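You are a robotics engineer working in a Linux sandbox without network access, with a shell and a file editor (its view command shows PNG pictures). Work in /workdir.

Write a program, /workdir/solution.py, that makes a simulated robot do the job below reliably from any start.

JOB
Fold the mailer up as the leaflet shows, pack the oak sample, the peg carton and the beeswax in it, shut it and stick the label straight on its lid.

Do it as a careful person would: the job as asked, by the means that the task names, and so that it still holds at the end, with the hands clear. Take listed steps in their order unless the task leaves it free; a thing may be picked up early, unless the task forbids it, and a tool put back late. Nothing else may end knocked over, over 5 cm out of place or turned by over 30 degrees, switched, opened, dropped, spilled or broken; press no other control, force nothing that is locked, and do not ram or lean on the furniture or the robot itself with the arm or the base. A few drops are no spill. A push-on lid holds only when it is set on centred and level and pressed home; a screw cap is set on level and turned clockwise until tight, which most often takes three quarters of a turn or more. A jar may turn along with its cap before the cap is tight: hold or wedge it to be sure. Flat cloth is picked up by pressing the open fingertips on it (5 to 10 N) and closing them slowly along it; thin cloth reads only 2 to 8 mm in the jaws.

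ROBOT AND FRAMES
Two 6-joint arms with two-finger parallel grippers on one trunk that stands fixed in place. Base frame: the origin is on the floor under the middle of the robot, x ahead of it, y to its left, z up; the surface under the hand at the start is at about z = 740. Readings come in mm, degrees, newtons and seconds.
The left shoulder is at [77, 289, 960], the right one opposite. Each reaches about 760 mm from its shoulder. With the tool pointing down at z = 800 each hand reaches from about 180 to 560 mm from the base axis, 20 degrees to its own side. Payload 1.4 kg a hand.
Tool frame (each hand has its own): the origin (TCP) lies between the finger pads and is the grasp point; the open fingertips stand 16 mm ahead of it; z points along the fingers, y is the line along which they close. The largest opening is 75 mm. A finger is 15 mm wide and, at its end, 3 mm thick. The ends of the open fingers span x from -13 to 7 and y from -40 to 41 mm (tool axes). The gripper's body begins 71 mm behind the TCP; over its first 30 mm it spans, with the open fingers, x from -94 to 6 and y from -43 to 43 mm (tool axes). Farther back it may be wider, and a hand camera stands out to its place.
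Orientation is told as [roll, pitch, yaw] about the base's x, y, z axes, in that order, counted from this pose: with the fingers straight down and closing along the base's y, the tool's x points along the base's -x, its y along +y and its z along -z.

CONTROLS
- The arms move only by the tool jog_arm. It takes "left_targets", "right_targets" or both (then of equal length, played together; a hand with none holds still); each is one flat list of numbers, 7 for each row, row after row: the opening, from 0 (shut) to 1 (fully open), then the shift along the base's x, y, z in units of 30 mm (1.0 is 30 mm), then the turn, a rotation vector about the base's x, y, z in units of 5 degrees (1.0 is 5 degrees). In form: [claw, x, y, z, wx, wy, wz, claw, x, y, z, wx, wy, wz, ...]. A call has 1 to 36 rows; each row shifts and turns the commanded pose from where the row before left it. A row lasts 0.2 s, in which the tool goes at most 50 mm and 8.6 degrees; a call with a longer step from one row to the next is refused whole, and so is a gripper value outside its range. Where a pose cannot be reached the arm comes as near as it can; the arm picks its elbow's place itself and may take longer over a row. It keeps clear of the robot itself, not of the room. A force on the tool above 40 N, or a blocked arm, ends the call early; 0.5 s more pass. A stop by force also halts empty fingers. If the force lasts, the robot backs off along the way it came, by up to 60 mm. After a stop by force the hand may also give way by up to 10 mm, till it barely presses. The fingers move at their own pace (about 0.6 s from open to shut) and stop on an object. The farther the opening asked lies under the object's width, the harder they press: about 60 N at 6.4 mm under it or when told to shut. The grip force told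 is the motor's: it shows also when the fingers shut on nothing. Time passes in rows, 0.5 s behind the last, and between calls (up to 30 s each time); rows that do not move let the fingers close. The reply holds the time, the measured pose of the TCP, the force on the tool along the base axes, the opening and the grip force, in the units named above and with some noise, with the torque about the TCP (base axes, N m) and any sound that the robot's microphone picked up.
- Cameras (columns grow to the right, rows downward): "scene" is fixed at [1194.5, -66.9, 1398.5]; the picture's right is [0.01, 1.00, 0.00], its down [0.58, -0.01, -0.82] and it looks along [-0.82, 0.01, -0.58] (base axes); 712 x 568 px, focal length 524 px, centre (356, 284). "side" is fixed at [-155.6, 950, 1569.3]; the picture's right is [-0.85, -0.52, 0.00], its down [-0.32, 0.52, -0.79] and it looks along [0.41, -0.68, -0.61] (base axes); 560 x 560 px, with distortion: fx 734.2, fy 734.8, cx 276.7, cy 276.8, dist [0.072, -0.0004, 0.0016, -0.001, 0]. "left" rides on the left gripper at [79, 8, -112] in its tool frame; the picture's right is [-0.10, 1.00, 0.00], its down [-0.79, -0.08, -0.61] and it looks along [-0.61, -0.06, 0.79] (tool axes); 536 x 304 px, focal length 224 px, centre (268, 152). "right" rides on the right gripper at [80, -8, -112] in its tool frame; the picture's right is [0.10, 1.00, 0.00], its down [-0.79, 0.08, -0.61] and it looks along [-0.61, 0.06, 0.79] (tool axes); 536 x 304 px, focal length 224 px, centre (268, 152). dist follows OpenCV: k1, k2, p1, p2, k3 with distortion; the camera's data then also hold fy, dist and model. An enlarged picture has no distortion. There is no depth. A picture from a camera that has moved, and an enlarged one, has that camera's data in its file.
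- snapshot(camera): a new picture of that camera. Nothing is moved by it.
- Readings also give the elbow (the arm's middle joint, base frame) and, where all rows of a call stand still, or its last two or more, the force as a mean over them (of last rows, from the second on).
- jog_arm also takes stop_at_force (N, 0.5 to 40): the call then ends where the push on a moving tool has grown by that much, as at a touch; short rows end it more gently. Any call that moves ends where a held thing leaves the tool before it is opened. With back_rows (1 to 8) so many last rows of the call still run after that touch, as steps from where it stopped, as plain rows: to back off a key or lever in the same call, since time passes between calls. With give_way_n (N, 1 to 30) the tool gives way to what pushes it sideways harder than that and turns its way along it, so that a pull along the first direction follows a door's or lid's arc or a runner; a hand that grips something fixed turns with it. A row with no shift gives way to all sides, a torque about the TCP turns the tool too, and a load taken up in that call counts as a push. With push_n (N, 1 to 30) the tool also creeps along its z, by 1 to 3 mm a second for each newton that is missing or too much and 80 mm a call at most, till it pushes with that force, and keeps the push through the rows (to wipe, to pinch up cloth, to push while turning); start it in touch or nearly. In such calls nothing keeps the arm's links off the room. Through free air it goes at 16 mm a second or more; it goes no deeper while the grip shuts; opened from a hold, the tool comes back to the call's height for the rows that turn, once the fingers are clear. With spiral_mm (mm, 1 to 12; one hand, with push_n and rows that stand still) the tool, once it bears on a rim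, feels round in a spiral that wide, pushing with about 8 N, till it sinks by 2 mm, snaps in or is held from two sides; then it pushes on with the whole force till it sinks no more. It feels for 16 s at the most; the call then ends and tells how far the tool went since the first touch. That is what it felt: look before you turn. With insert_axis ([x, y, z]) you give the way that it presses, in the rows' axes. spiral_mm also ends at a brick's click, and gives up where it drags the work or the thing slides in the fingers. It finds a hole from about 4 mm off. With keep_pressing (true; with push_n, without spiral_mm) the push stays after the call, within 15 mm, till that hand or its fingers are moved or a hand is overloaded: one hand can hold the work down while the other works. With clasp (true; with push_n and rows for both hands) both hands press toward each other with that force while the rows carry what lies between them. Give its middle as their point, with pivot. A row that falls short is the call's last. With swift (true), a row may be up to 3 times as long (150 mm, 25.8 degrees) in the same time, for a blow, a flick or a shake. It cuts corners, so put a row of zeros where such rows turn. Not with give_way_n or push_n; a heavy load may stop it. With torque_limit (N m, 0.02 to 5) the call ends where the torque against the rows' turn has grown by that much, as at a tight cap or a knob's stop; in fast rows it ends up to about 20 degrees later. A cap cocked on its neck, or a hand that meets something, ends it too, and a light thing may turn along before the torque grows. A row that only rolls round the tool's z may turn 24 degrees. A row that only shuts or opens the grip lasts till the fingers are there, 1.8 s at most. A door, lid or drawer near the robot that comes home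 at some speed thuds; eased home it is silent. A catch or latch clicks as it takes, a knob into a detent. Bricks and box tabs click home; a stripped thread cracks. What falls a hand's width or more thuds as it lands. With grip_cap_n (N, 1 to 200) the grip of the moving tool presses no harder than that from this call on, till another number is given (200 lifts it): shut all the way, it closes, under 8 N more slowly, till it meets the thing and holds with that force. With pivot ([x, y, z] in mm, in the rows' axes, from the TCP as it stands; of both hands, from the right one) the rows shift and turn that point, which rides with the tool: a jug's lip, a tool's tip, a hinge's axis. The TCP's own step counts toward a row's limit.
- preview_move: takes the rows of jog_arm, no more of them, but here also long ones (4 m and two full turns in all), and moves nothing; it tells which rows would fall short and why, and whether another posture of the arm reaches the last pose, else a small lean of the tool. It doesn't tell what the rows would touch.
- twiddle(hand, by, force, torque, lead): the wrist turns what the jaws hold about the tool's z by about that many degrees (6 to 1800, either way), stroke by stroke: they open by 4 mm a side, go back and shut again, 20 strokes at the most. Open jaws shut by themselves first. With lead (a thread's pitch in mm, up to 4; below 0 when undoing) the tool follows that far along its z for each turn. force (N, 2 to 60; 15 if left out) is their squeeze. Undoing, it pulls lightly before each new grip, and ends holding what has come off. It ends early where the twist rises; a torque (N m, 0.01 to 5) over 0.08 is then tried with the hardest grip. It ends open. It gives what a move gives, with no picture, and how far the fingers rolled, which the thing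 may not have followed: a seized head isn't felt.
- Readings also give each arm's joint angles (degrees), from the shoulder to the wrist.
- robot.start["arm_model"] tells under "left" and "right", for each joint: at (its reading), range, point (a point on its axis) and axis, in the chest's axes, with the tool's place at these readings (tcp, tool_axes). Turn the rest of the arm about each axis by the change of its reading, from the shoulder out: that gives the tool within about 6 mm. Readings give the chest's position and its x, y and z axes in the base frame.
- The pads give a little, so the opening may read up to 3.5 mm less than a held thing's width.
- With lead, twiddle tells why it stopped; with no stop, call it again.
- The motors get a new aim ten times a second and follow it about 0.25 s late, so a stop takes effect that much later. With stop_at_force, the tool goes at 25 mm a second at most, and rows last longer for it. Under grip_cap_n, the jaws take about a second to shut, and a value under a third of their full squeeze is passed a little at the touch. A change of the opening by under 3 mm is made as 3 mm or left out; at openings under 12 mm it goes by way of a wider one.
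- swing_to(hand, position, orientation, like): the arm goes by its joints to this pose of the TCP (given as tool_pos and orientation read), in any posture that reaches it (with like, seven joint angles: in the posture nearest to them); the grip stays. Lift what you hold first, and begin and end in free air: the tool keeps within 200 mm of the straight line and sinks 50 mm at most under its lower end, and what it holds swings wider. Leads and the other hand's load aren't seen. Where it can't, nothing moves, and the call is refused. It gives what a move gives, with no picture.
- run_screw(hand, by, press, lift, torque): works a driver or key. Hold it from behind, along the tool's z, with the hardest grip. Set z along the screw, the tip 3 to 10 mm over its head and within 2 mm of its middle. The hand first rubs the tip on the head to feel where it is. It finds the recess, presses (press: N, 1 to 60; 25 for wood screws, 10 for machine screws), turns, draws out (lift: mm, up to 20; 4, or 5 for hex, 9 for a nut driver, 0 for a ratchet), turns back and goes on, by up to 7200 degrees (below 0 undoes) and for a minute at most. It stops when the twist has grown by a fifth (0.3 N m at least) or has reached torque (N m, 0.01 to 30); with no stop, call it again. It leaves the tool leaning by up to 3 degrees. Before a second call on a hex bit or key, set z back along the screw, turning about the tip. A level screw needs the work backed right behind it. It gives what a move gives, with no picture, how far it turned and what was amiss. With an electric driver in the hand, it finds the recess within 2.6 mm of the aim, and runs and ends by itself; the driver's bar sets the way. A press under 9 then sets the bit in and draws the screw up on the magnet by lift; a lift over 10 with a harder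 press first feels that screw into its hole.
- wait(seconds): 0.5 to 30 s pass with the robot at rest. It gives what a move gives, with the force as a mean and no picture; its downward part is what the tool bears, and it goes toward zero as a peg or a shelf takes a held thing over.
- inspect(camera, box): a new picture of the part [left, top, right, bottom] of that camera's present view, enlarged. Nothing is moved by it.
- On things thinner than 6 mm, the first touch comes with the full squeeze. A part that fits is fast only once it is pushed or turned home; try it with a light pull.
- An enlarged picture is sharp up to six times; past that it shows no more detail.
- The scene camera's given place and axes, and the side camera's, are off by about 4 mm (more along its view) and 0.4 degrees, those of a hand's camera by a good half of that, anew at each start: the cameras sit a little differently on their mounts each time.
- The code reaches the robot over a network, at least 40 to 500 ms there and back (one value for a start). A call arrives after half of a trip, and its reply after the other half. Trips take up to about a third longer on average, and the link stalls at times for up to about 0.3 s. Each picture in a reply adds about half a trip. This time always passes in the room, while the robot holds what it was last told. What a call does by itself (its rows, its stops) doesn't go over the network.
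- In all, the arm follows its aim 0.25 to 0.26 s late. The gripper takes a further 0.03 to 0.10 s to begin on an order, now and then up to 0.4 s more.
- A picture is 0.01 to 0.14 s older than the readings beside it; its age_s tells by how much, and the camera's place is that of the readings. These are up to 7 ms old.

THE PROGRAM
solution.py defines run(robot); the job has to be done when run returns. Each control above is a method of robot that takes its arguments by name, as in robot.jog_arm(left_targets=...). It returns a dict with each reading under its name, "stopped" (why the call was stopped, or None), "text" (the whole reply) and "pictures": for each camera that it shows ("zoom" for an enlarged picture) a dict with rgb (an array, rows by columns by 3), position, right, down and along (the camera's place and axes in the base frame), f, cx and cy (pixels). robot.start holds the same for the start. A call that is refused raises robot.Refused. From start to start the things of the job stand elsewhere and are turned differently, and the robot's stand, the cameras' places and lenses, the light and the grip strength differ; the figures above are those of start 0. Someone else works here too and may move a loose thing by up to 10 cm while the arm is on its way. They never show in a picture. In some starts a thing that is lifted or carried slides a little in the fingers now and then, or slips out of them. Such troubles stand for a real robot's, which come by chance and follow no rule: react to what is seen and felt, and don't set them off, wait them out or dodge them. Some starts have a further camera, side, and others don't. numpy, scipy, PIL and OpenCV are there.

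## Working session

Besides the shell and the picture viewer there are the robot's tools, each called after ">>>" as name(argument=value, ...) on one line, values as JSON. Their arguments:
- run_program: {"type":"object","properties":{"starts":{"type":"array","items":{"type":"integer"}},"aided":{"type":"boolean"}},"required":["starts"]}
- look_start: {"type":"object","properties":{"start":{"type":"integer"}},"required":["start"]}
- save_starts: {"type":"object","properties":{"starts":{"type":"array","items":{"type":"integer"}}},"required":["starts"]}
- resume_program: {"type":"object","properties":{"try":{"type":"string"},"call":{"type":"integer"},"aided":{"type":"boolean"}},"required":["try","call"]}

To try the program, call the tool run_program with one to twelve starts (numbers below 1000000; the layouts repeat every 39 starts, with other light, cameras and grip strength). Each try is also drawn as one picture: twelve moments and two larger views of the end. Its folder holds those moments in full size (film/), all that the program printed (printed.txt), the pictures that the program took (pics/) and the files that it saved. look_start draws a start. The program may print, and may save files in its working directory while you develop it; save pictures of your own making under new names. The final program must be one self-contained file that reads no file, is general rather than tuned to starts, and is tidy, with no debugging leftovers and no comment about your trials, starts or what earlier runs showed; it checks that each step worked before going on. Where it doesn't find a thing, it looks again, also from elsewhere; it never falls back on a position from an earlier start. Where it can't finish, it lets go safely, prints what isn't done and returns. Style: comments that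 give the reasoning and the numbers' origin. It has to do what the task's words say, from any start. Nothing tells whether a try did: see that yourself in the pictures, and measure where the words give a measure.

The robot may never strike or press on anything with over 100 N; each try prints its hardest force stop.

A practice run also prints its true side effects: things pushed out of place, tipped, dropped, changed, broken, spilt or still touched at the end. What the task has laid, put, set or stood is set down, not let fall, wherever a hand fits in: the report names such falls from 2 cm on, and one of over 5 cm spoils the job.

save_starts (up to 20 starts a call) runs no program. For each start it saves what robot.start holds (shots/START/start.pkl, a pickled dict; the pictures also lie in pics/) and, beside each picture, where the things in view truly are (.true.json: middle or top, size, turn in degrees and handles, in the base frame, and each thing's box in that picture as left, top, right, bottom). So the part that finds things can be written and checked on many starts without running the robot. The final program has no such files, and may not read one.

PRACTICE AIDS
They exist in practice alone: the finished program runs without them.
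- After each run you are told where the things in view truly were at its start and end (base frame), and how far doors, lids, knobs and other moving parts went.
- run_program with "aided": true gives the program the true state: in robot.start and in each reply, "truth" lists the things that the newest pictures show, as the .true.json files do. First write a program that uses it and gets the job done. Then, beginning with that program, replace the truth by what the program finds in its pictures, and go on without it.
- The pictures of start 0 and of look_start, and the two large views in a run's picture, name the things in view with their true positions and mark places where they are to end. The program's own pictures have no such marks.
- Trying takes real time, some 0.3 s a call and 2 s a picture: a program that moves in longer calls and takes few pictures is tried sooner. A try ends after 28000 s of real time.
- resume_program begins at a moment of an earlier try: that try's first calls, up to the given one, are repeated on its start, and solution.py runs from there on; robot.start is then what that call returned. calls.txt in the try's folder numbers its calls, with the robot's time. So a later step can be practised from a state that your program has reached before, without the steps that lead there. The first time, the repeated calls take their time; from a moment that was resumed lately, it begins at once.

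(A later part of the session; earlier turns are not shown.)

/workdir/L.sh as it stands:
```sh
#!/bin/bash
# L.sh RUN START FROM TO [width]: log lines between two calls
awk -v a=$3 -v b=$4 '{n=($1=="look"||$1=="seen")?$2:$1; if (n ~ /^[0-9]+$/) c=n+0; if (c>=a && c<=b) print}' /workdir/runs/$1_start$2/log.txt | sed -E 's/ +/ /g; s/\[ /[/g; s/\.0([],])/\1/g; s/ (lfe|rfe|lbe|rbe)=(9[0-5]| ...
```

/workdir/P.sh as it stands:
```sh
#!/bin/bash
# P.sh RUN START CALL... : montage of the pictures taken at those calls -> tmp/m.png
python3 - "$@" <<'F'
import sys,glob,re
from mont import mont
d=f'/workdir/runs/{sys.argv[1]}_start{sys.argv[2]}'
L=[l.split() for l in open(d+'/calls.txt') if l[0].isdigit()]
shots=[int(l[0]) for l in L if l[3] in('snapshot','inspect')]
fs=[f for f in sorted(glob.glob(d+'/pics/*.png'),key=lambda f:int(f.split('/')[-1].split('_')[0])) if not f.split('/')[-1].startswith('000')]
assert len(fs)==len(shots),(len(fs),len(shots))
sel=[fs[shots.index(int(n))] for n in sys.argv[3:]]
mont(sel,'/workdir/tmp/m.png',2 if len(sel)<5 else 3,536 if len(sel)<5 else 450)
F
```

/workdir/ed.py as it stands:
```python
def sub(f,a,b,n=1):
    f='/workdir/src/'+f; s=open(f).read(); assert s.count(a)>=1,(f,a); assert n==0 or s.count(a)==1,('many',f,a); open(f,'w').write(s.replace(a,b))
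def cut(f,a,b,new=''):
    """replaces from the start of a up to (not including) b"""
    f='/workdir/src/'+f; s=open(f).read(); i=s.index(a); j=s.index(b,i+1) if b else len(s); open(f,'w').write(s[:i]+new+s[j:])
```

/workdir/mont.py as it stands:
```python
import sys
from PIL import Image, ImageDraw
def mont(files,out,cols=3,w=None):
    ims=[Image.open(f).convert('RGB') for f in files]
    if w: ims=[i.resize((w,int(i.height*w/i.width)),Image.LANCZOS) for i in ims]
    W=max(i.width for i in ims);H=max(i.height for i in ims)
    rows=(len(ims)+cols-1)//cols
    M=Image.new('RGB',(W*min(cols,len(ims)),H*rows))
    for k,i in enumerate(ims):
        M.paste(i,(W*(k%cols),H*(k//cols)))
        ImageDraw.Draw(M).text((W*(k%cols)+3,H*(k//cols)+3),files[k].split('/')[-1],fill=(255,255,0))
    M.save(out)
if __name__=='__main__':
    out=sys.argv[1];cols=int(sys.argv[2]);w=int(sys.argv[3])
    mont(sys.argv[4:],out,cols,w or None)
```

```bash
cd /workdir && cat > S.sh <<'E'
#!/bin/bash
# S.sh RUN: troubles and the end of each start
for d in /workdir/runs/$1_*; do echo -n "== $(basename $d | sed 's/.*start//'): "; grep "^==" $d/log.txt | tail -1 | sed 's/== //' | tr '\n' ' '; grep "^END" $d/log.txt
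awk '{n=($1=="look"||$1=="seen")?$2:$1; if (n ~ /^[0-9]+$/) c=n+0; if ($0 ~ /TROUBLE|NOT DONE|FAILED|Error/ || ($0 ~ /^ +[0-9]+ \[/ && $0 !~ /heard: click/)) print "   ", c, $0}' $d/log.txt | sed -E 's/ +/ /g' | cut -c1-${2:-150} | head -${3:-7}; done
E
chmod +x S.sh
```

```text
(no output)
```

>>> run_program(starts=[20,23,36,5,0,12,7,14,32,25], aided=true)

```text
start 20: the program ran to its end; ended at 185 s after 104 calls; force stops 0; side effects: none; picture: runs/059_start20/film.png
truly, at the start (base frame, mm): mailer middle [511.0, -18.0, 741.0], turned 8.0 degrees; oak sample middle [526.0, 396.0, 748.0], turned -82.0 degrees; mailer inside top [511.0, -14.0, 743.0], turned 8.0 degrees; peg carton middle [339.0, 399.0, 748.0], turned -168.0 degrees; beeswax middle [338.0, 262.0, 748.0], turned -155.0 degrees; label middle [487.0, -371.0, 815.0], turned -86.0 degrees; mailer left inner wall middle [310.0, -46.0, 741.0], turned to 0.0 degrees (shut 90.0, open 0.0); mailer left wall top middle [347.0, -41.0, 741.0], turned to 0.0 degrees (shut 90.0, open 0.0); mailer left outer wall middle [385.0, -35.0, 741.0], turned to -0.0 degrees (shut 90.0, open 0.0); mailer left front ear middle [409.0, -125.0, 741.0], turned to -0.0 degrees (shut 90.0, open 0.0); mailer left back ear middle [383.0, 58.0, 741.0], turned to 0.0 degrees (shut 90.0, open 0.0); mailer front wall middle [524.0, -110.0, 741.0], turned to 0.0 degrees (shut 90.0, open 0.0); mailer left lid wing middle [379.0, 151.0, 741.0], turned to 0.0 degrees (shut 90.0, open 0.0); mailer tuck flap middle [474.0, 253.0, 741.0], turned to -0.0 degrees (shut 90.0, open 0.0); mailer back wall middle [498.0, 75.0, 741.0], turned to -0.0 degrees (shut 90.0, open 0.0); mailer lid middle [486.0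, 166.0, 741.0], turned to -0.0 degrees (shut 90.0, open 0.0)
truly, at the end (base frame, mm): mailer middle [429.0, -18.0, 742.0], turned -32.0 degrees; oak sample middle [526.0, 396.0, 748.0], turned -82.0 degrees; mailer inside top [431.0, -14.0, 743.0], turned -32.0 degrees; peg carton middle [339.0, 399.0, 748.0], turned -168.0 degrees; beeswax middle [351.0, 310.0, 748.0], turned -57.0 degrees; label middle [487.0, -371.0, 815.0], turned -86.0 degrees; mailer left lid wing middle [436.0, 197.0, 742.0], turned to 0.0 degrees (shut 90.0, open 0.0); mailer left back ear middle [379.0, 122.0, 742.0], turned to 0.0 degrees (shut 90.0, open 0.0); mailer right front ear middle [479.0, -157.0, 742.0], turned to 0.0 degrees (shut 90.0, open 0.0); mailer front wall middle [379.0, -97.0, 742.0], turned to 0.0 degrees (shut 90.0, open 0.0); mailer left wall top middle [288.0, 70.0, 742.0], turned to 0.1 degrees (shut 90.0, open 0.0); mailer left outer wall middle [320.0, 50.0, 742.0], turned to 0.0 degrees (shut 90.0, open 0.0); mailer left inner wall middle [257.0, 90.0, 742.0], turned to 0.0 degrees (shut 90.0, open 0.0); mailer lid middle [527.0, 140.0, 741.0], turned to 0.0 degrees (shut 90.0, open 0.0); mailer back wall middle [479.0, 62.0, 742.0], turned to -0.0 degrees (shut 90.0, open 0.0); label feeder middle [520.0, -368.0, 777.0], turned -86.0 degrees
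truly, parts that move: mailer left inner wall turns from 90 (shut) to 0 (open) degrees: 0 at the start, 0 to 0 on the way, 0 at the end; mailer left wall top turns from 90 (shut) to 0 (open) degrees: 0 at the start, 0 to 0.1 on the way, 0.1 at the end; mailer left outer wall turns from 90 (shut) to 0 (open) degrees: -0 at the start, -0 to -0 on the way, 0 at the end; mailer left front ear turns from 90 (shut) to 0 (open) degrees: -0 at the start, -0 to -0 on the way, 0 at the end; mailer left back ear turns from 90 (shut) to 0 (open) degrees: 0 at the start, 0 to 0 on the way, 0 at the end; mailer front wall turns from 90 (shut) to 0 (open) degrees: 0 at the start, 0 to 0.1 on the way, 0 at the end; mailer left lid wing turns from 90 (shut) to 0 (open) degrees: 0 at the start, 0 to 0 on the way, 0 at the end; mailer tuck flap turns from 90 (shut) to 0 (open) degrees: -0 at the start, -0 to -0 on the way, -0 at the end

start 23: the program ran to its end; ended at 268 s after 161 calls; force stops 0; side effects: none; picture: runs/059_start23/film.png
truly, at the start (base frame, mm): mailer middle [463.0, -32.0, 741.0], turned -33.0 degrees; oak sample middle [539.0, 371.0, 748.0], turned -66.0 degrees; mailer inside top [465.0, -29.0, 743.0], turned -33.0 degrees; peg carton middle [343.0, 204.0, 748.0], turned 103.0 degrees; beeswax middle [426.0, 386.0, 748.0], turned -12.0 degrees; label middle [328.0, -346.0, 815.0], turned -69.0 degrees; mailer left front ear middle [315.0, -46.0, 741.0], turned to -0.0 degrees (shut 90.0, open 0.0); mailer front wall middle [412.0, -110.0, 741.0], turned to 0.0 degrees (shut 90.0, open 0.0); mailer left back ear middle [416.0, 108.0, 741.0], turned to 0.0 degrees (shut 90.0, open 0.0); mailer left inner wall middle [293.0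, 79.0, 741.0], turned to 0.0 degrees (shut 90.0, open 0.0); mailer left lid wing middle [475.0, 182.0, 741.0], turned to 0.0 degrees (shut 90.0, open 0.0); mailer left outer wall middle [356.0, 38.0, 741.0], turned to -0.0 degrees (shut 90.0, open 0.0); mailer left wall top middle [325.0, 58.0, 741.0], turned to -0.0 degrees (shut 90.0, open 0.0); mailer right front ear middle [510.0, -173.0, 741.0], turned to -0.0 degrees (shut 90.0, open 0.0); label feeder middle [359.0, -335.0, 777.0], turned -69.0 degrees; mailer back wall middle [515.0, 46.0, 741.0], turned to -0.0 degrees (shut 90.0, open 0.0)
truly, at the end (base frame, mm): mailer middle [391.0, 32.0, 742.0], turned -54.0 degrees; oak sample middle [539.0, 371.0, 748.0], turned -66.0 degrees; mailer inside top [394.0, 34.0, 743.0], turned -54.0 degrees; peg carton middle [335.0, 350.0, 748.0], turned 90.0 degrees; beeswax middle [426.0, 386.0, 748.0], turned -12.0 degrees; label middle [328.0, -346.0, 815.0], turned -69.0 degrees; mailer right front ear middle [385.0, -117.0, 742.0], turned to 0.0 degrees (shut 90.0, open 0.0); mailer left lid wing middle [477.0, 228.0, 742.0], turned to 0.1 degrees (shut 90.0, open 0.0); mailer left back ear middle [396.0, 180.0, 742.0], turned to 0.0 degrees (shut 90.0, open 0.0); mailer right outer wall middle [466.0, -72.0, 742.0], turned to 0.0 degrees (shut 90.0, open 0.0); mailer front wall middle [316.0, -24.0, 742.0], turned to 0.0 degrees (shut 90.0, open 0.0); mailer left wall top middle [293.0, 165.0, 742.0], turned to 0.0 degrees (shut 90.0, open 0.0); mailer right wall top middle [489.0, -102.0, 742.0], turned to 0.0 degrees (shut 90.0, open 0.0); mailer left outer wall middle [315.0, 135.0, 742.0], turned to 0.0 degrees (shut 90.0, open 0.0); label feeder middle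 [359.0, -335.0, 777.0], turned -69.0 degrees; mailer left inner wall middle [271.0, 195.0, 742.0], turned to -0.0 degrees (shut 90.0, open 0.0)
truly, parts that move: mailer left front ear turns from 90 (shut) to 0 (open) degrees: -0 at the start, -0 to -0 on the way, 0 at the end; mailer front wall turns from 90 (shut) to 0 (open) degrees: 0 at the start, 0 to 0 on the way, 0 at the end; mailer left back ear turns from 90 (shut) to 0 (open) degrees: 0 at the start, 0 to 0 on the way, 0 at the end; mailer left inner wall turns from 90 (shut) to 0 (open) degrees: 0 at the start, 0 to 0 on the way, -0 at the end; mailer left lid wing turns from 90 (shut) to 0 (open) degrees: 0 at the start, 0 to 0.1 on the way, 0.1 at the end; mailer left outer wall turns from 90 (shut) to 0 (open) degrees: -0 at the start, -0 to -0 on the way, 0 at the end; mailer left wall top turns from 90 (shut) to 0 (open) degrees: -0 at the start, -0 to -0 on the way, 0 at the end; mailer right front ear turns from 90 (shut) to 0 (open) degrees: -0 at the start, -0 to -0 on the way, 0 at the end

start 36: the program ran to its end; ended at 124 s after 89 calls; force stops 0; side effects: none; picture: runs/059_start36/film.png
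truly, at the start (base frame, mm): mailer middle [357.0, 104.0, 741.0], turned -159.0 degrees; oak sample middle [445.0, 355.0, 748.0], turned -67.0 degrees; mailer inside top [359.0, 100.0, 743.0], turned -159.0 degrees; peg carton middle [272.0, 295.0, 748.0], turned 155.0 degrees; beeswax middle [405.0, 465.0, 748.0], turned 132.0 degrees; label middle [294.0, -345.0, 815.0], turned -94.0 degrees; mailer right back ear middle [281.0, -24.0, 741.0], turned to 0.0 degrees (shut 90.0, open 0.0); mailer right outer wall middle [238.0, 58.0, 741.0], turned to -0.0 degrees (shut 90.0, open 0.0); mailer right wall top middle [202.0, 45.0, 741.0], turned to -0.0 degrees (shut 90.0, open 0.0); mailer back wall middle [391.0, 16.0, 741.0], turned to -0.0 degrees (shut 90.0, open 0.0); mailer right inner wall middle [168.0, 32.0, 741.0], turned to -0.0 degrees (shut 90.0, open 0.0); mailer right lid wing middle [323.0, -108.0, 741.0], turned to 0.0 degrees (shut 90.0, open 0.0); mailer lid middle [423.0, -70.0, 741.0], turned to -0.0 degrees (shut 90.0, open 0.0); mailer right front ear middle [216.0, 149.0, 741.0], turned to -0.0 degrees (shut 90.0, open 0.0); mailer left front ear middle [433.0, 231.0, 741.0], turned to -0.0 degrees (shut 90.0, open 0.0); mailer front wall middle [324.0, 191.0, 741.0], turned to 0.0 degrees (shut 90.0, open 0.0)
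truly, at the end (base frame, mm): mailer middle [363.0, 44.0, 742.0], turned -146.0 degrees; oak sample middle [445.0, 355.0, 748.0], turned -67.0 degrees; mailer inside top [366.0, 41.0, 743.0], turned -146.0 degrees; peg carton middle [272.0, 295.0, 748.0], turned 155.0 degrees; beeswax middle [405.0, 465.0, 748.0], turned 132.0 degrees; label middle [294.0, -345.0, 815.0], turned -94.0 degrees; mailer right lid wing middle [376.0, -170.0, 742.0], turned to 0.0 degrees (shut 90.0, open 0.0); mailer left front ear middle [409.0, 185.0, 742.0], turned to 0.0 degrees (shut 90.0, open 0.0); mailer front wall middle [312.0, 122.0, 742.0], turned to 0.0 degrees (shut 90.0, open 0.0); mailer lid middle [466.0, -110.0, 742.0], turned to -0.0 degrees (shut 90.0, open 0.0); mailer tuck flap middle [515.0, -184.0, 742.0], turned to 0.0 degrees (shut 90.0, open 0.0); mailer right back ear middle [317.0, -97.0, 742.0], turned to 0.0 degrees (shut 90.0, open 0.0); label feeder middle [327.0, -348.0, 777.0], turned -94.0 degrees; mailer left outer wall middle [470.0, 115.0, 742.0], turned to 0.0 degrees (shut 90.0, open 0.0); mailer left wall top middle [502.0, 136.0, 742.0], turned to -0.0 degrees (shut 90.0, open 0.0); mailer back wall middle [415.0, -34.0, 742.0], turned to -0.0 degrees (shut 90.0, open 0.0)
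truly, parts that move: mailer right back ear turns from 90 (shut) to 0 (open) degrees: 0 at the start, 0 to 0 on the way, 0 at the end; mailer right outer wall turns from 90 (shut) to 0 (open) degrees: -0 at the start, -0 to -0 on the way, 0 at the end; mailer right wall top turns from 90 (shut) to 0 (open) degrees: -0 at the start, -0 to -0 on the way, -0 at the end; mailer back wall turns from 90 (shut) to 0 (open) degrees: -0 at the start, -0 to -0 on the way, -0 at the end; mailer right inner wall turns from 90 (shut) to 0 (open) degrees: -0 at the start, -0 to -0 on the way, -0 at the end; mailer right lid wing turns from 90 (shut) to 0 (open) degrees: 0 at the start, 0 to 0 on the way, 0 at the end; mailer lid turns from 90 (shut) to 0 (open) degrees: -0 at the start, -0 to -0 on the way, -0 at the end; mailer right front ear turns from 90 (shut) to 0 (open) degrees: -0 at the start, -0 to -0 on the way, 0 at the end

start 5: the program ran to its end; ended at 775 s after 506 calls; force stops 0; side effects: none; picture: runs/059_start5/film.png
truly, at the start (base frame, mm): mailer middle [271.0, 93.0, 741.0], turned -94.0 degrees; oak sample middle [461.0, 371.0, 748.0], turned -39.0 degrees; mailer inside top [275.0, 93.0, 743.0], turned -94.0 degrees; peg carton middle [351.0, 403.0, 748.0], turned -92.0 degrees; beeswax middle [337.0, 497.0, 748.0], turned -69.0 degrees; label middle [397.0, -247.0, 815.0], turned -119.0 degrees; mailer left inner wall middle [284.0, 296.0, 741.0], turned to 0.0 degrees (shut 90.0, open 0.0); mailer left wall top middle [282.0, 259.0, 741.0], turned to 0.0 degrees (shut 90.0, open 0.0); mailer right outer wall middle [263.0, -35.0, 741.0], turned to -0.0 degrees (shut 90.0, open 0.0); mailer left outer wall middle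 [279.0, 221.0, 741.0], turned to -0.0 degrees (shut 90.0, open 0.0); mailer right wall top middle [261.0, -72.0, 741.0], turned to 0.0 degrees (shut 90.0, open 0.0); mailer right back ear middle [356.0, -29.0, 741.0], turned to 0.0 degrees (shut 90.0, open 0.0); mailer left back ear middle [371.0, 204.0, 741.0], turned to 0.0 degrees (shut 90.0, open 0.0); mailer right front ear middle [172.0, -17.0, 741.0], turned to -0.0 degrees (shut 90.0, open 0.0); mailer back wall middle [365.0, 87.0, 741.0], turned to -0.0 degrees (shut 90.0, open 0.0); mailer right inner wall middle [259.0, -109.0, 741.0], turned to 0.0 degrees (shut 90.0, open 0.0)
truly, at the end (base frame, mm): mailer middle [399.0, 60.0, 742.0], turned -98.0 degrees; oak sample middle [453.0, 388.0, 748.0], turned 0.0 degrees; mailer inside top [403.0, 60.0, 743.0], turned -98.0 degrees; peg carton middle [351.0, 403.0, 748.0], turned -92.0 degrees; beeswax middle [337.0, 497.0, 748.0], turned -69.0 degrees; label middle [397.0, -247.0, 815.0], turned -119.0 degrees; mailer left inner wall middle [427.0, 262.0, 742.0], turned to 0.0 degrees (shut 90.0, open 0.0); mailer right inner wall middle [372.0, -141.0, 742.0], turned to 0.0 degrees (shut 90.0, open 0.0); mailer left wall top middle [422.0, 225.0, 742.0], turned to -0.0 degrees (shut 90.0, open 0.0); mailer right wall top middle [377.0, -104.0, 742.0], turned to -0.0 degrees (shut 90.0, open 0.0); mailer left outer wall middle [417.0, 187.0, 742.0], turned to 0.0 degrees (shut 90.0, open 0.0); mailer right outer wall middle [382.0, -66.0, 742.0], turned to 0.0 degrees (shut 90.0, open 0.0); label feeder middle [426.0, -263.0, 777.0], turned -119.0 degrees; mailer left front ear middle [324.0, 188.0, 742.0], turned to 0.1 degrees (shut 90.0, open 0.0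); mailer right front ear middle [296.0, -16.0, 768.0], turned to 90.5 degrees (shut 90.0, open 0.0); mailer left back ear middle [503.0, 137.0, 768.0], turned to 90.5 degrees (shut 90.0, open 0.0)
truly, parts that move: mailer left inner wall turns from 90 (shut) to 0 (open) degrees: 0 at the start, 0 to 0 on the way, 0 at the end; mailer left wall top turns from 90 (shut) to 0 (open) degrees: 0 at the start, 0 to 0 on the way, -0 at the end; mailer right outer wall turns from 90 (shut) to 0 (open) degrees: -0 at the start, -0 to -0 on the way, 0 at the end; mailer left outer wall turns from 90 (shut) to 0 (open) degrees: -0 at the start, -0 to -0 on the way, 0 at the end; mailer right wall top turns from 90 (shut) to 0 (open) degrees: 0 at the start, 0 to 0 on the way, -0 at the end; mailer right back ear turns from 90 (shut) to 0 (open) degrees: 0 at the start, 0 to 172 on the way, 91.4 at the end; mailer left back ear turns from 90 (shut) to 0 (open) degrees: 0 at the start, 0 to 172 on the way, 90.5 at the end; mailer right front ear turns from 90 (shut) to 0 (open) degrees: -0 at the start, -0 to 172 on the way, 90.5 at the end

start 0: the program ran to its end; ended at 535 s after 402 calls; force stops 0; side effects: care box is still touched; care box left front ear is still touched; care box right front ear is still touched; picture: runs/059_start0/film.png
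truly, at the start (base frame, mm): mailer middle [351.0, -181.0, 741.0], turned -100.0 degrees; oak sample middle [370.0, 132.0, 748.0], turned -42.0 degrees; mailer inside top [355.0, -181.0, 743.0], turned -100.0 degrees; peg carton middle [431.0, 276.0, 748.0], turned -57.0 degrees; beeswax middle [258.0, 293.0, 748.0], turned -12.0 degrees; label middle [443.0, -487.0, 815.0], turned -50.0 degrees; mailer front wall middle [259.0, -164.0, 741.0], turned to 0.0 degrees (shut 90.0, open 0.0); mailer back wall middle [443.0, -197.0, 741.0], turned to -0.0 degrees (shut 90.0, open 0.0); mailer right outer wall middle [329.0, -307.0, 741.0], turned to -0.0 degrees (shut 90.0, open 0.0); mailer left inner wall middle [386.0, 20.0, 741.0], turned to 0.0 degrees (shut 90.0, open 0.0); mailer right front ear middle [240.0, -279.0, 741.0], turned to -0.0 degrees (shut 90.0, open 0.0); mailer right back ear middle [421.0, -311.0, 741.0], turned to 0.0 degrees (shut 90.0, open 0.0); mailer left outer wall middle [373.0, -54.0, 741.0], turned to -0.0 degrees (shut 90.0, open 0.0); mailer left wall top middle [379.0, -17.0, 741.0], turned to 0.0 degrees (shut 90.0, open 0.0); mailer right wall top middle [322.0, -344.0, 741.0], turned to 0.0 degrees (shut 90.0, open 0.0); mailer left front ear middle [280.0, -50.0, 741.0], turned to -0.0 degrees (shut 90.0, open 0.0)
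truly, at the end (base frame, mm): mailer middle [348.0, -150.0, 741.0], turned -91.0 degrees; oak sample middle [330.0, 367.0, 748.0], turned 1.0 degrees; mailer inside top [352.0, -150.0, 743.0], turned -91.0 degrees; peg carton middle [431.0, 276.0, 748.0], turned -57.0 degrees; beeswax middle [258.0, 293.0, 748.0], turned -12.0 degrees; label middle [443.0, -487.0, 815.0], turned -50.0 degrees; mailer left front ear middle [258.0, -84.0, 745.0], turned to 172.0 degrees (shut 90.0, open 0.0); mailer front wall middle [255.0, -147.0, 741.0], turned to -0.0 degrees (shut 90.0, open 0.0); mailer right outer wall middle [345.0, -277.0, 742.0], turned to 0.2 degrees (shut 90.0, open 0.0); mailer right front ear middle [254.0, -236.0, 768.0], turned to 92.3 degrees (shut 90.0, open 0.0); mailer right wall top middle [344.0, -315.0, 742.0], turned to -0.0 degrees (shut 90.0, open 0.0); mailer right inner wall middle [344.0, -353.0, 742.0], turned to 0.0 degrees (shut 90.0, open 0.0); mailer right back ear middle [438.0, -241.0, 768.0], turned to 90.5 degrees (shut 90.0, open 0.0); mailer left outer wall middle [351.0, -22.0, 742.0], turned to 0.0 degrees (shut 90.0, open 0.0); mailer back wall middle [442.0, -152.0, 741.0], turned to -0.0 degrees (shut 90.0, open 0.0); mailer left wall top middle [352.0, 16.0, 742.0], turned to -0.0 degrees (shut 90.0, open 0.0)
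truly, parts that move: mailer front wall turns from 90 (shut) to 0 (open) degrees: 0 at the start, 0 to 1 on the way, -0 at the end; mailer back wall turns from 90 (shut) to 0 (open) degrees: -0 at the start, -0 to -0 on the way, -0 at the end; mailer right outer wall turns from 90 (shut) to 0 (open) degrees: -0 at the start, -0 to 0.2 on the way, 0.2 at the end; mailer left inner wall turns from 90 (shut) to 0 (open) degrees: 0 at the start, 0 to 0 on the way, -0 at the end; mailer right front ear turns from 90 (shut) to 0 (open) degrees: -0 at the start, -0 to 172 on the way, 92.3 at the end; mailer right back ear turns from 90 (shut) to 0 (open) degrees: 0 at the start, 0 to 172 on the way, 90.5 at the end; mailer left outer wall turns from 90 (shut) to 0 (open) degrees: -0 at the start, -0 to -0 on the way, 0 at the end; mailer left wall top turns from 90 (shut) to 0 (open) degrees: 0 at the start, 0 to 0 on the way, -0 at the end

start 12: the program ran to its end; ended at 429 s after 311 calls; force stops 0; side effects: care box right front ear is still touched; picture: runs/059_start12/film.png
truly, at the start (base frame, mm): mailer middle [261.0, -35.0, 741.0], turned -93.0 degrees; oak sample middle [339.0, 271.0, 748.0], turned 152.0 degrees; mailer inside top [265.0, -35.0, 743.0], turned -93.0 degrees; peg carton middle [481.0, 137.0, 748.0], turned 4.0 degrees; beeswax middle [463.0, 258.0, 748.0], turned 60.0 degrees; label middle [379.0, -460.0, 815.0], turned -84.0 degrees; mailer right back ear middle [346.0, -157.0, 741.0], turned to 0.0 degrees (shut 90.0, open 0.0); mailer right outer wall middle [254.0, -163.0, 741.0], turned to -0.0 degrees (shut 90.0, open 0.0); mailer back wall middle [355.0, -41.0, 741.0], turned to -0.0 degrees (shut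 90.0, open 0.0); mailer right wall top middle [251.0, -201.0, 741.0], turned to 0.0 degrees (shut 90.0, open 0.0); mailer right lid wing middle [440.0, -153.0, 741.0], turned to 0.0 degrees (shut 90.0, open 0.0); mailer right inner wall middle [249.0, -238.0, 741.0], turned to 0.0 degrees (shut 90.0, open 0.0); mailer left wall top middle [271.0, 131.0, 741.0], turned to 0.0 degrees (shut 90.0, open 0.0); mailer left outer wall middle [268.0, 93.0, 741.0], turned to -0.0 degrees (shut 90.0, open 0.0); mailer left back ear middle [360.0, 76.0, 741.0], turned to 0.0 degrees (shut 90.0, open 0.0); mailer left inner wall middle [273.0, 168.0, 741.0], turned to 0.0 degrees (shut 90.0, open 0.0)
truly, at the end (base frame, mm): mailer middle [345.0, -83.0, 742.0], turned -94.0 degrees; oak sample middle [339.0, 271.0, 748.0], turned 152.0 degrees; mailer inside top [349.0, -83.0, 743.0], turned -94.0 degrees; peg carton middle [460.0, 353.0, 748.0], turned 0.0 degrees; beeswax middle [465.0, 275.0, 748.0], turned 65.0 degrees; label middle [379.0, -460.0, 815.0], turned -84.0 degrees; mailer right front ear middle [247.0, -161.0, 767.0], turned to 101.1 degrees (shut 90.0, open 0.0); mailer right inner wall middle [331.0, -285.0, 742.0], turned to 0.7 degrees (shut 90.0, open 0.0); mailer front wall middle [252.0, -76.0, 742.0], turned to 0.0 degrees (shut 90.0, open 0.0); mailer right wall top middle [334.0, -248.0, 742.0], turned to 0.6 degrees (shut 90.0, open 0.0); mailer right outer wall middle [336.0, -211.0, 742.0], turned to 0.0 degrees (shut 90.0, open 0.0); mailer right back ear middle [431.0, -179.0, 768.0], turned to 90.6 degrees (shut 90.0, open 0.0); mailer left front ear middle [259.0, 13.0, 768.0], turned to 90.8 degrees (shut 90.0, open 0.0); label feeder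 middle [412.0, -457.0, 777.0], turned -84.0 degrees; mailer back wall middle [438.0, -89.0, 742.0], turned to -0.1 degrees (shut 90.0, open 0.0); mailer right lid wing middle [523.0, -203.0, 742.0], turned to 0.0 degrees (shut 90.0, open 0.0)
truly, parts that move: mailer right back ear turns from 90 (shut) to 0 (open) degrees: 0 at the start, 0 to 172 on the way, 90.6 at the end; mailer right outer wall turns from 90 (shut) to 0 (open) degrees: -0 at the start, -3.3 to 13.7 on the way, 0 at the end; mailer back wall turns from 90 (shut) to 0 (open) degrees: -0 at the start, -0.1 to 0.4 on the way, -0.1 at the end; mailer right wall top turns from 90 (shut) to 0 (open) degrees: 0 at the start, -0.7 to 8 on the way, 0.6 at the end; mailer right lid wing turns from 90 (shut) to 0 (open) degrees: 0 at the start, 0 to 0 on the way, 0 at the end; mailer right inner wall turns from 90 (shut) to 0 (open) degrees: 0 at the start, -0.4 to 7.2 on the way, 0.7 at the end; mailer left wall top turns from 90 (shut) to 0 (open) degrees: 0 at the start, 0 to 0 on the way, 0 at the end; mailer left outer wall turns from 90 (shut) to 0 (open) degrees: -0 at the start, -0 to 0.3 on the way, 0.3 at the end

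start 7: the program ran to its end; ended at 985 s after 637 calls; force stops 0; side effects: none; picture: runs/059_start7/film.png
truly, at the start (base frame, mm): mailer middle [366.0, -20.0, 741.0], turned -87.0 degrees; oak sample middle [531.0, 375.0, 748.0], turned -112.0 degrees; mailer inside top [370.0, -19.0, 743.0], turned -87.0 degrees; peg carton middle [423.0, 370.0, 748.0], turned -75.0 degrees; beeswax middle [318.0, 352.0, 748.0], turned 148.0 degrees; label middle [393.0, -336.0, 815.0], turned -83.0 degrees; mailer front wall middle [273.0, -24.0, 741.0], turned to 0.0 degrees (shut 90.0, open 0.0); mailer left inner wall middle [357.0, 183.0, 741.0], turned to 0.0 degrees (shut 90.0, open 0.0); mailer right front ear middle [279.0, -140.0, 741.0], turned to -0.0 degrees (shut 90.0, open 0.0); mailer left wall top middle [359.0, 146.0, 741.0], turned to 0.0 degrees (shut 90.0, open 0.0); mailer left front ear middle [269.0, 93.0, 741.0], turned to -0.0 degrees (shut 90.0, open 0.0); mailer left outer wall middle [360.0, 108.0, 741.0], turned to -0.0 degrees (shut 90.0, open 0.0); mailer right outer wall middle [371.0, -147.0, 741.0], turned to -0.0 degrees (shut 90.0, open 0.0); mailer right wall top middle [373.0, -185.0, 741.0], turned to 0.0 degrees (shut 90.0, open 0.0); mailer back wall middle [459.0, -16.0, 741.0], turned to -0.0 degrees (shut 90.0, open 0.0); mailer left back ear middle [453.0, 101.0, 741.0], turned to 0.0 degrees (shut 90.0, open 0.0)
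truly, at the end (base frame, mm): mailer middle [390.0, 28.0, 741.0], turned -90.0 degrees; oak sample middle [388.0, 32.0, 751.0], turned 91.0 degrees; mailer inside top [394.0, 28.0, 743.0], turned -90.0 degrees; peg carton middle [388.0, 28.0, 767.0], turned 91.0 degrees; beeswax middle [387.0, 35.0, 783.0], turned 139.0 degrees; label middle [385.0, 7.0, 810.0], turned -90.0 degrees; mailer right wall top middle [391.0, -62.0, 810.0], turned to 93.0 degrees (shut 90.0, open 0.0); mailer left wall top middle [390.0, 118.0, 810.0], turned to 91.9 degrees (shut 90.0, open 0.0); mailer right outer wall middle [391.0, -66.0, 776.0], turned to 89.6 degrees (shut 90.0, open 0.0); mailer left outer wall middle [390.0, 121.0, 776.0], turned to 89.6 degrees (shut 90.0, open 0.0); mailer right inner wall middle [391.0, -59.0, 776.0], turned to 86.4 degrees (shut 90.0, open 0.0); mailer right front ear middle [358.0, -63.0, 775.0], turned to 89.5 degrees (shut 90.0, open 0.0); mailer right lid wing middle [392.0, -53.0, 783.0], turned to 91.9 degrees (shut 90.0, open 0.0); mailer right back ear middle [423.0, -62.0, 774.0], turned to 89.5 degrees (shut 90.0, open 0.0); mailer left front ear middle [357.0, 118.0, 775.0], turned to 89.6 degrees (shut 90.0, open 0.0); mailer left inner wall middle [390.0, 114.0, 776.0], turned to 87.5 degrees (shut 90.0, open 0.0)
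truly, parts that move: mailer front wall turns from 90 (shut) to 0 (open) degrees: 0 at the start, -1 to 92.3 on the way, 89.3 at the end; mailer left inner wall turns from 90 (shut) to 0 (open) degrees: 0 at the start, -0.4 to 100.9 on the way, 87.5 at the end; mailer right front ear turns from 90 (shut) to 0 (open) degrees: -0 at the start, -0 to 172 on the way, 89.5 at the end; mailer left wall top turns from 90 (shut) to 0 (open) degrees: 0 at the start, -0.7 to 98.1 on the way, 91.9 at the end; mailer left front ear turns from 90 (shut) to 0 (open) degrees: -0 at the start, -0 to 172 on the way, 89.6 at the end; mailer left outer wall turns from 90 (shut) to 0 (open) degrees: -0 at the start, -3.3 to 90.4 on the way, 89.6 at the end; mailer right outer wall turns from 90 (shut) to 0 (open) degrees: -0 at the start, -2.4 to 90.4 on the way, 89.6 at the end; mailer right wall top turns from 90 (shut) to 0 (open) degrees: 0 at the start, -0.4 to 98 on the way, 93 at the end

start 14: the program ran to its end; ended at 172 s after 102 calls; force stops 0; side effects: none; picture: runs/059_start14/film.png
truly, at the start (base frame, mm): mailer middle [433.0, 96.0, 741.0], turned -151.0 degrees; oak sample middle [646.0, 362.0, 748.0], turned 124.0 degrees; mailer inside top [435.0, 92.0, 743.0], turned -151.0 degrees; peg carton middle [445.0, 480.0, 748.0], turned 18.0 degrees; beeswax middle [354.0, 279.0, 748.0], turned 148.0 degrees; label middle [488.0, -312.0, 815.0], turned -98.0 degrees; mailer right inner wall middle [256.0, -3.0, 741.0], turned to -0.0 degrees (shut 90.0, open 0.0); mailer right wall top middle [288.0, 15.0, 741.0], turned to -0.0 degrees (shut 90.0, open 0.0); mailer right outer wall middle [321.0, 34.0, 741.0], turned to -0.0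 degrees (shut 90.0, open 0.0); mailer right back ear middle [376.0, -41.0, 741.0], turned to 0.0 degrees (shut 90.0, open 0.0); mailer front wall middle [388.0, 177.0, 741.0], turned to 0.0 degrees (shut 90.0, open 0.0); mailer right front ear middle [287.0, 120.0, 741.0], turned to -0.0 degrees (shut 90.0, open 0.0); mailer right lid wing middle [429.0, -119.0, 741.0], turned to 0.0 degrees (shut 90.0, open 0.0); mailer left front ear middle [491.0, 233.0, 741.0], turned to -0.0 degrees (shut 90.0, open 0.0); mailer back wall middle [479.0, 14.0, 741.0], turned to -0.0 degrees (shut 90.0, open 0.0); mailer lid middle [523.0, -66.0, 741.0], turned to -0.0 degrees (shut 90.0, open 0.0)
truly, at the end (base frame, mm): mailer middle [412.0, 75.0, 742.0], turned -143.0 degrees; oak sample middle [646.0, 362.0, 748.0], turned 124.0 degrees; mailer inside top [415.0, 72.0, 743.0], turned -143.0 degrees; peg carton middle [445.0, 480.0, 748.0], turned 18.0 degrees; beeswax middle [352.0, 355.0, 748.0], turned -158.0 degrees; label middle [488.0, -312.0, 815.0], turned -98.0 degrees; mailer left front ear middle [449.0, 219.0, 742.0], turned to 0.0 degrees (shut 90.0, open 0.0); mailer right lid wing middle [439.0, -138.0, 742.0], turned to 0.0 degrees (shut 90.0, open 0.0); mailer right back ear middle [376.0, -69.0, 742.0], turned to 0.0 degrees (shut 90.0, open 0.0); mailer front wall middle [356.0, 149.0, 742.0], turned to 0.0 degrees (shut 90.0, open 0.0); mailer right wall top middle [280.0, -25.0, 742.0], turned to 0.0 degrees (shut 90.0, open 0.0); mailer left outer wall middle [514.0, 152.0, 742.0], turned to 0.0 degrees (shut 90.0, open 0.0); mailer right inner wall middle [251.0, -48.0, 742.0], turned to 0.0 degrees (shut 90.0, open 0.0); mailer right outer wall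 middle [311.0, -2.0, 742.0], turned to 0.0 degrees (shut 90.0, open 0.0); mailer left wall top middle [545.0, 175.0, 742.0], turned to 0.0 degrees (shut 90.0, open 0.0); mailer left inner wall middle [574.0, 198.0, 742.0], turned to 0.0 degrees (shut 90.0, open 0.0)
truly, parts that move: mailer right inner wall turns from 90 (shut) to 0 (open) degrees: -0 at the start, -0 to -0 on the way, 0 at the end; mailer right wall top turns from 90 (shut) to 0 (open) degrees: -0 at the start, -0 to -0 on the way, 0 at the end; mailer right outer wall turns from 90 (shut) to 0 (open) degrees: -0 at the start, -0 to -0 on the way, 0 at the end; mailer right back ear turns from 90 (shut) to 0 (open) degrees: 0 at the start, 0 to 0 on the way, 0 at the end; mailer front wall turns from 90 (shut) to 0 (open) degrees: 0 at the start, 0 to 0 on the way, 0 at the end; mailer right front ear turns from 90 (shut) to 0 (open) degrees: -0 at the start, -0 to -0 on the way, 0 at the end; mailer right lid wing turns from 90 (shut) to 0 (open) degrees: 0 at the start, 0 to 0 on the way, 0 at the end; mailer left front ear turns from 90 (shut) to 0 (open) degrees: -0 at the start, -0 to -0 on the way, 0 at the end

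start 32: the program ran to its end; ended at 818 s after 546 calls; force stops 0; side effects: none; picture: runs/059_start32/film.png
truly, at the start (base frame, mm): mailer middle [353.0, -7.0, 741.0], turned -92.0 degrees; oak sample middle [530.0, 212.0, 748.0], turned 17.0 degrees; mailer inside top [357.0, -7.0, 743.0], turned -92.0 degrees; peg carton middle [457.0, 341.0, 748.0], turned 40.0 degrees; beeswax middle [287.0, 333.0, 748.0], turned 145.0 degrees; label middle [359.0, -343.0, 815.0], turned -80.0 degrees; mailer left inner wall middle [359.0, 196.0, 741.0], turned to 0.0 degrees (shut 90.0, open 0.0); mailer right outer wall middle [349.0, -134.0, 741.0], turned to -0.0 degrees (shut 90.0, open 0.0); mailer left wall top middle [358.0, 159.0, 741.0], turned to 0.0 degrees (shut 90.0, open 0.0); mailer right front ear middle [257.0, -120.0, 741.0], turned to -0.0 degrees (shut 90.0, open 0.0); mailer right wall top middle [348.0, -172.0, 741.0], turned to 0.0 degrees (shut 90.0, open 0.0); mailer left outer wall middle [357.0, 121.0, 741.0], turned to -0.0 degrees (shut 90.0, open 0.0); mailer right inner wall middle [347.0, -210.0, 741.0], turned to 0.0 degrees (shut 90.0, open 0.0); mailer left front ear middle [264.0, 112.0, 741.0], turned to -0.0 degrees (shut 90.0, open 0.0); mailer front wall middle [260.0, -4.0, 741.0], turned to 0.0 degrees (shut 90.0, open 0.0); mailer right back ear middle [442.0, -125.0, 741.0], turned to 0.0 degrees (shut 90.0, open 0.0)
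truly, at the end (base frame, mm): mailer middle [391.0, 70.0, 764.0], turned -91.0 degrees; oak sample middle [464.0, 445.0, 748.0], turned 0.0 degrees; mailer inside top [395.0, 70.0, 764.0], turned -91.0 degrees; peg carton middle [362.0, 384.0, 748.0], turned -46.0 degrees; beeswax middle [287.0, 333.0, 748.0], turned 145.0 degrees; label middle [359.0, -343.0, 815.0], turned -80.0 degrees; mailer left inner wall middle [408.0, 267.0, 797.0], turned to 0.8 degrees (shut 90.0, open 0.0); mailer right wall top middle [401.0, -86.0, 797.0], turned to 33.2 degrees (shut 90.0, open 0.0); mailer right inner wall middle [414.0, -71.0, 827.0], turned to 56.6 degrees (shut 90.0, open 0.0); mailer left wall top middle [402.0, 232.0, 785.0], turned to 0.6 degrees (shut 90.0, open 0.0); mailer right outer wall middle [395.0, -54.0, 779.0], turned to 28.3 degrees (shut 90.0, open 0.0); mailer right front ear middle [350.0, -19.0, 825.0], turned to 89.4 degrees (shut 90.0, open 0.0); mailer left outer wall middle [397.0, 197.0, 774.0], turned to 18.4 degrees (shut 90.0, open 0.0); mailer left front ear middle [353.0, 161.0, 825.0], turned to 90.6 degrees (shut 90.0, open 0.0); mailer left back ear middle [469.0, 159.0, 778.0], turned to 90.2 degrees (shut 90.0, open 0.0); mailer right back ear middle [465.0, -21.0, 778.0], turned to 89.4 degrees (shut 90.0, open 0.0)
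truly, parts that move: mailer left inner wall turns from 90 (shut) to 0 (open) degrees: 0 at the start, 0 to 7.9 on the way, 0.8 at the end; mailer right outer wall turns from 90 (shut) to 0 (open) degrees: -0 at the start, -2.7 to 90.4 on the way, 28.3 at the end; mailer left wall top turns from 90 (shut) to 0 (open) degrees: 0 at the start, 0 to 8.7 on the way, 0.6 at the end; mailer right front ear turns from 90 (shut) to 0 (open) degrees: -0 at the start, -0 to 172 on the way, 89.4 at the end; mailer right wall top turns from 90 (shut) to 0 (open) degrees: 0 at the start, -0.4 to 70.3 on the way, 33.2 at the end; mailer left outer wall turns from 90 (shut) to 0 (open) degrees: -0 at the start, -1.4 to 49.5 on the way, 18.4 at the end; mailer right inner wall turns from 90 (shut) to 0 (open) degrees: 0 at the start, -0.2 to 112.6 on the way, 56.6 at the end; mailer left front ear turns from 90 (shut) to 0 (open) degrees: -0 at the start, -0 to 172 on the way, 90.6 at the end

start 25: the program ran to its end; ended at 1243 s after 680 calls; force stops 0; side effects: none; picture: runs/059_start25/film.png
truly, at the start (base frame, mm): mailer middle [405.0, -4.0, 741.0], turned -104.0 degrees; oak sample middle [526.0, 335.0, 748.0], turned -73.0 degrees; mailer inside top [409.0, -5.0, 743.0], turned -104.0 degrees; peg carton middle [276.0, 287.0, 748.0], turned -89.0 degrees; beeswax middle [357.0, 331.0, 748.0], turned -154.0 degrees; label middle [263.0, -355.0, 815.0], turned -83.0 degrees; label feeder middle [296.0, -351.0, 777.0], turned -83.0 degrees; mailer left front ear middle [344.0, 131.0, 741.0], turned to -0.0 degrees (shut 90.0, open 0.0); mailer left inner wall middle [455.0, 193.0, 741.0], turned to 0.0 degrees (shut 90.0, open 0.0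); mailer left wall top middle [446.0, 157.0, 741.0], turned to 0.0 degrees (shut 90.0, open 0.0); mailer left outer wall middle [436.0, 120.0, 741.0], turned to -0.0 degrees (shut 90.0, open 0.0); mailer right inner wall middle [355.0, -201.0, 741.0], turned to 0.0 degrees (shut 90.0, open 0.0); mailer right wall top middle [364.0, -165.0, 741.0], turned to 0.0 degrees (shut 90.0, open 0.0); mailer front wall middle [314.0, 19.0, 741.0], turned to 0.0 degrees (shut 90.0, open 0.0); mailer left back ear middle [523.0, 86.0, 741.0], turned to 0.0 degrees (shut 90.0, open 0.0); mailer right outer wall middle [373.0, -128.0, 741.0], turned to -0.0 degrees (shut 90.0, open 0.0)
truly, at the end (base frame, mm): mailer middle [389.0, -20.0, 741.0], turned -89.0 degrees; oak sample middle [387.0, -20.0, 751.0], turned 91.0 degrees; mailer inside top [393.0, -20.0, 743.0], turned -89.0 degrees; peg carton middle [387.0, -22.0, 767.0], turned 92.0 degrees; beeswax middle [388.0, -12.0, 783.0], turned -163.0 degrees; label middle [198.0, -415.0, 740.0], turned -157.0 degrees; mailer right wall top middle [391.0, -110.0, 811.0], turned to 83.0 degrees (shut 90.0, open 0.0); mailer left wall top middle [387.0, 70.0, 810.0], turned to 93.1 degrees (shut 90.0, open 0.0); mailer left outer wall middle [387.0, 74.0, 776.0], turned to 89.6 degrees (shut 90.0, open 0.0); mailer right outer wall middle [391.0, -113.0, 776.0], turned to 89.6 degrees (shut 90.0, open 0.0); mailer left front ear middle [354.0, 69.0, 775.0], turned to 89.8 degrees (shut 90.0, open 0.0); mailer right inner wall middle [391.0, -106.0, 777.0], turned to 96.3 degrees (shut 90.0, open 0.0); mailer right front ear middle [358.0, -111.0, 775.0], turned to 89.5 degrees (shut 90.0, open 0.0); mailer left inner wall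 middle [387.0, 66.0, 776.0], turned to 86.3 degrees (shut 90.0, open 0.0); mailer right lid wing middle [392.0, -100.0, 783.0], turned to 94.3 degrees (shut 90.0, open 0.0); mailer left lid wing middle [388.0, 60.0, 783.0], turned to 94.8 degrees (shut 90.0, open 0.0)
truly, parts that move: mailer left front ear turns from 90 (shut) to 0 (open) degrees: -0 at the start, -0 to 172 on the way, 89.8 at the end; mailer left inner wall turns from 90 (shut) to 0 (open) degrees: 0 at the start, -0.6 to 100.5 on the way, 86.3 at the end; mailer left wall top turns from 90 (shut) to 0 (open) degrees: 0 at the start, -1 to 98.1 on the way, 93.1 at the end; mailer left outer wall turns from 90 (shut) to 0 (open) degrees: -0 at the start, -4.3 to 90.4 on the way, 89.6 at the end; mailer right inner wall turns from 90 (shut) to 0 (open) degrees: 0 at the start, -0.5 to 107.3 on the way, 96.3 at the end; mailer right wall top turns from 90 (shut) to 0 (open) degrees: 0 at the start, -0.7 to 89 on the way, 83 at the end; mailer front wall turns from 90 (shut) to 0 (open) degrees: 0 at the start, -1.1 to 92.3 on the way, 89.3 at the end; mailer left back ear turns from 90 (shut) to 0 (open) degrees: 0 at the start, 0 to 172 on the way, 89.8 at the end
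```

```bash
cd /workdir; ./S.sh 059 170; grep -h -B1 -A2 "slid " runs/059_start{36,14}/log.txt | sed -E 's/ +/ /g' | cut -c1-170 | head -30
```

```text
== 0: fold the left back ear done at call 287 t=369 END 402 535.1 cpu 29 wall 844 MB 220
 252 TROUBLE fold the left back ear the left back ear did not come up
 353 353 ["right hand out of reach, approached as far as the arm can: row 7 (row 7: the arm would meet the robot's body; short by 9.0 mm and 0.0 degrees)"]
 353 TROUBLE fold the left front ear a pose was out of reach
 401 401 ["left hand out of reach, approached as far as the arm can: row 16 (row 16: the arm would meet the robot's body; short by 10.0 mm and 2.0 degrees)"]
 401 TROUBLE fold the left front ear a pose was out of reach
 402 402 ["left hand out of reach, approached as far as the arm can: row 1 (row 1: the arm would meet the robot's body; short by 8.0 mm and 1.0 degrees)"]
 402 FAILED fold the left front ear a pose was out of reach
== 12: fold the left front ear done at call 265 t=351 END 311 429.0 cpu 23 wall 680 MB 219
 310 310 ["left hand out of reach, approached as far as the arm can: row 6 (row 6: the arm would meet the robot's body; short by 13.0 mm and 2.0 degrees)"]
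 310 TROUBLE crease the right flap a pose was out of reach
 311 311 ["left hand out of reach, approached as far as the arm can: row 1 (row 1: the arm would meet the robot's body; short by 10.0 mm and 2.0 degrees)"]
 311 FAILED crease the right flap a pose was out of reach
== 14: make room done at call 41 t=64 END 102 166.9 cpu 32 wall 218 MB 220
 51 TROUBLE fold the right back ear the mailer does not look as it should
 65 TROUBLE fold the right back ear the mailer does not look as it should
 79 TROUBLE fold the right back ear the mailer does not look as it should
 93 TROUBLE fold the right back ear the mailer does not look as it should
 102 FAILED fold the right back ear could not fold the right back ear
== 20: make room done at call 42 t=69 END 104 179.8 cpu 30 wall 238 MB 219
 53 TROUBLE fold the right back ear the mailer does not look as it should
 67 TROUBLE fold the right back ear the mailer does not look as it should
 81 TROUBLE fold the right back ear the mailer does not look as it should
 95 TROUBLE fold the right back ear the mailer does not look as it should
 104 FAILED fold the right back ear could not fold the right back ear
== 23: make room done at call 47 t=65 END 161 263.2 cpu 37 wall 364 MB 220
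 56 TROUBLE fold the right back ear the mailer does not look as it should
 70 TROUBLE fold the right back ear the mailer does not look as it should
 137 TROUBLE fold the right back ear the mailer does not look as it should
 152 TROUBLE fold the right back ear the mailer does not look as it should
 161 FAILED fold the right back ear could not fold the right back ear
== 25: shut the lid done at call 602 t=1076 END 680 1240.3 cpu 35 wall 1817 MB 219
 680 FAILED stick the label the label is not on the lid
== 32: crease the front wall done at call 292 t=421 END 546 817.8 cpu 36 wall 1253 MB 221
 392 TROUBLE raise the walls and roll the right side the right tabs did not click home
 474 TROUBLE raise the walls and roll the right side the mailer could not be brought within reach
 503 TROUBLE raise the walls and roll the right side the card is not in the jaws
 541 TROUBLE raise the walls and roll the right side the card is not in the jaws
 546 FAILED raise the walls and roll the right side could not raise the walls and roll the right side
== 36: make room done at call 28 t=32 END 89 121.6 cpu 31 wall 205 MB 220
 38 TROUBLE fold the right back ear the mailer does not look as it should
 52 TROUBLE fold the right back ear the mailer does not look as it should
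 66 TROUBLE fold the right back ear the mailer does not look as it should
 80 TROUBLE fold the right back ear the mailer does not look as it should
 89 FAILED fold the right back ear could not fold the right back ear
== 5: fold the left back ear done at call 228 t=333 END 506 774.1 cpu 51 wall 1141 MB 220
 289 TROUBLE fold the left front ear the mailer could not be brought within reach
 352 TROUBLE fold the left front ear the mailer could not be brought within reach
 418 TROUBLE fold the left front ear the mailer could not be brought within reach
 501 TROUBLE fold the left front ear the mailer could not be brought within reach
 506 FAILED fold the left front ear could not fold the left front ear
== 7: stick the label done at call 637 t=985 END 637 984.8 cpu 29 wall 1581 MB 219
 499 NOT DONE fold the right wing
31 t=40 presses: l [2 3 4] err[ 2 3 -1] w74.9 g0 F[ 1 -3 7] M=357,104,741,-159,0 
34 t=47 slid 15 [386.4 3. -84.7]: l [ 0 106 4] err[-19 3 -3] w74.9 g0 F[-1 2 7] M=369,46,741,-147,0 
 look 38 53/605 [400.6 29.1 -83.5] | M=369,46,742,-147,0 
 look 38 33/570 [ 358.4 -1.1 -122. ] | M=369,46,742,-147,0 
--
44 t=72 presses: l [4 0 4] err[ 4 0 -1] w74.9 g0 F[ 2 -3 10] M=433,96,741,-151,0 
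47 t=78 slid 15 [393.1 53. -97. ]: l [55 29 3] err[ 7 24 -3] w74.9 g0 F[-4 13 6] M=415,74,741,-143,0 
 look 51 16/510 [ 369.8 102.6 -128.3] | M=415,74,741,-143,0 
 look 51 11/555 [ 331.7 97.8 -121.1] | M=415,74,741,-143,0 
```

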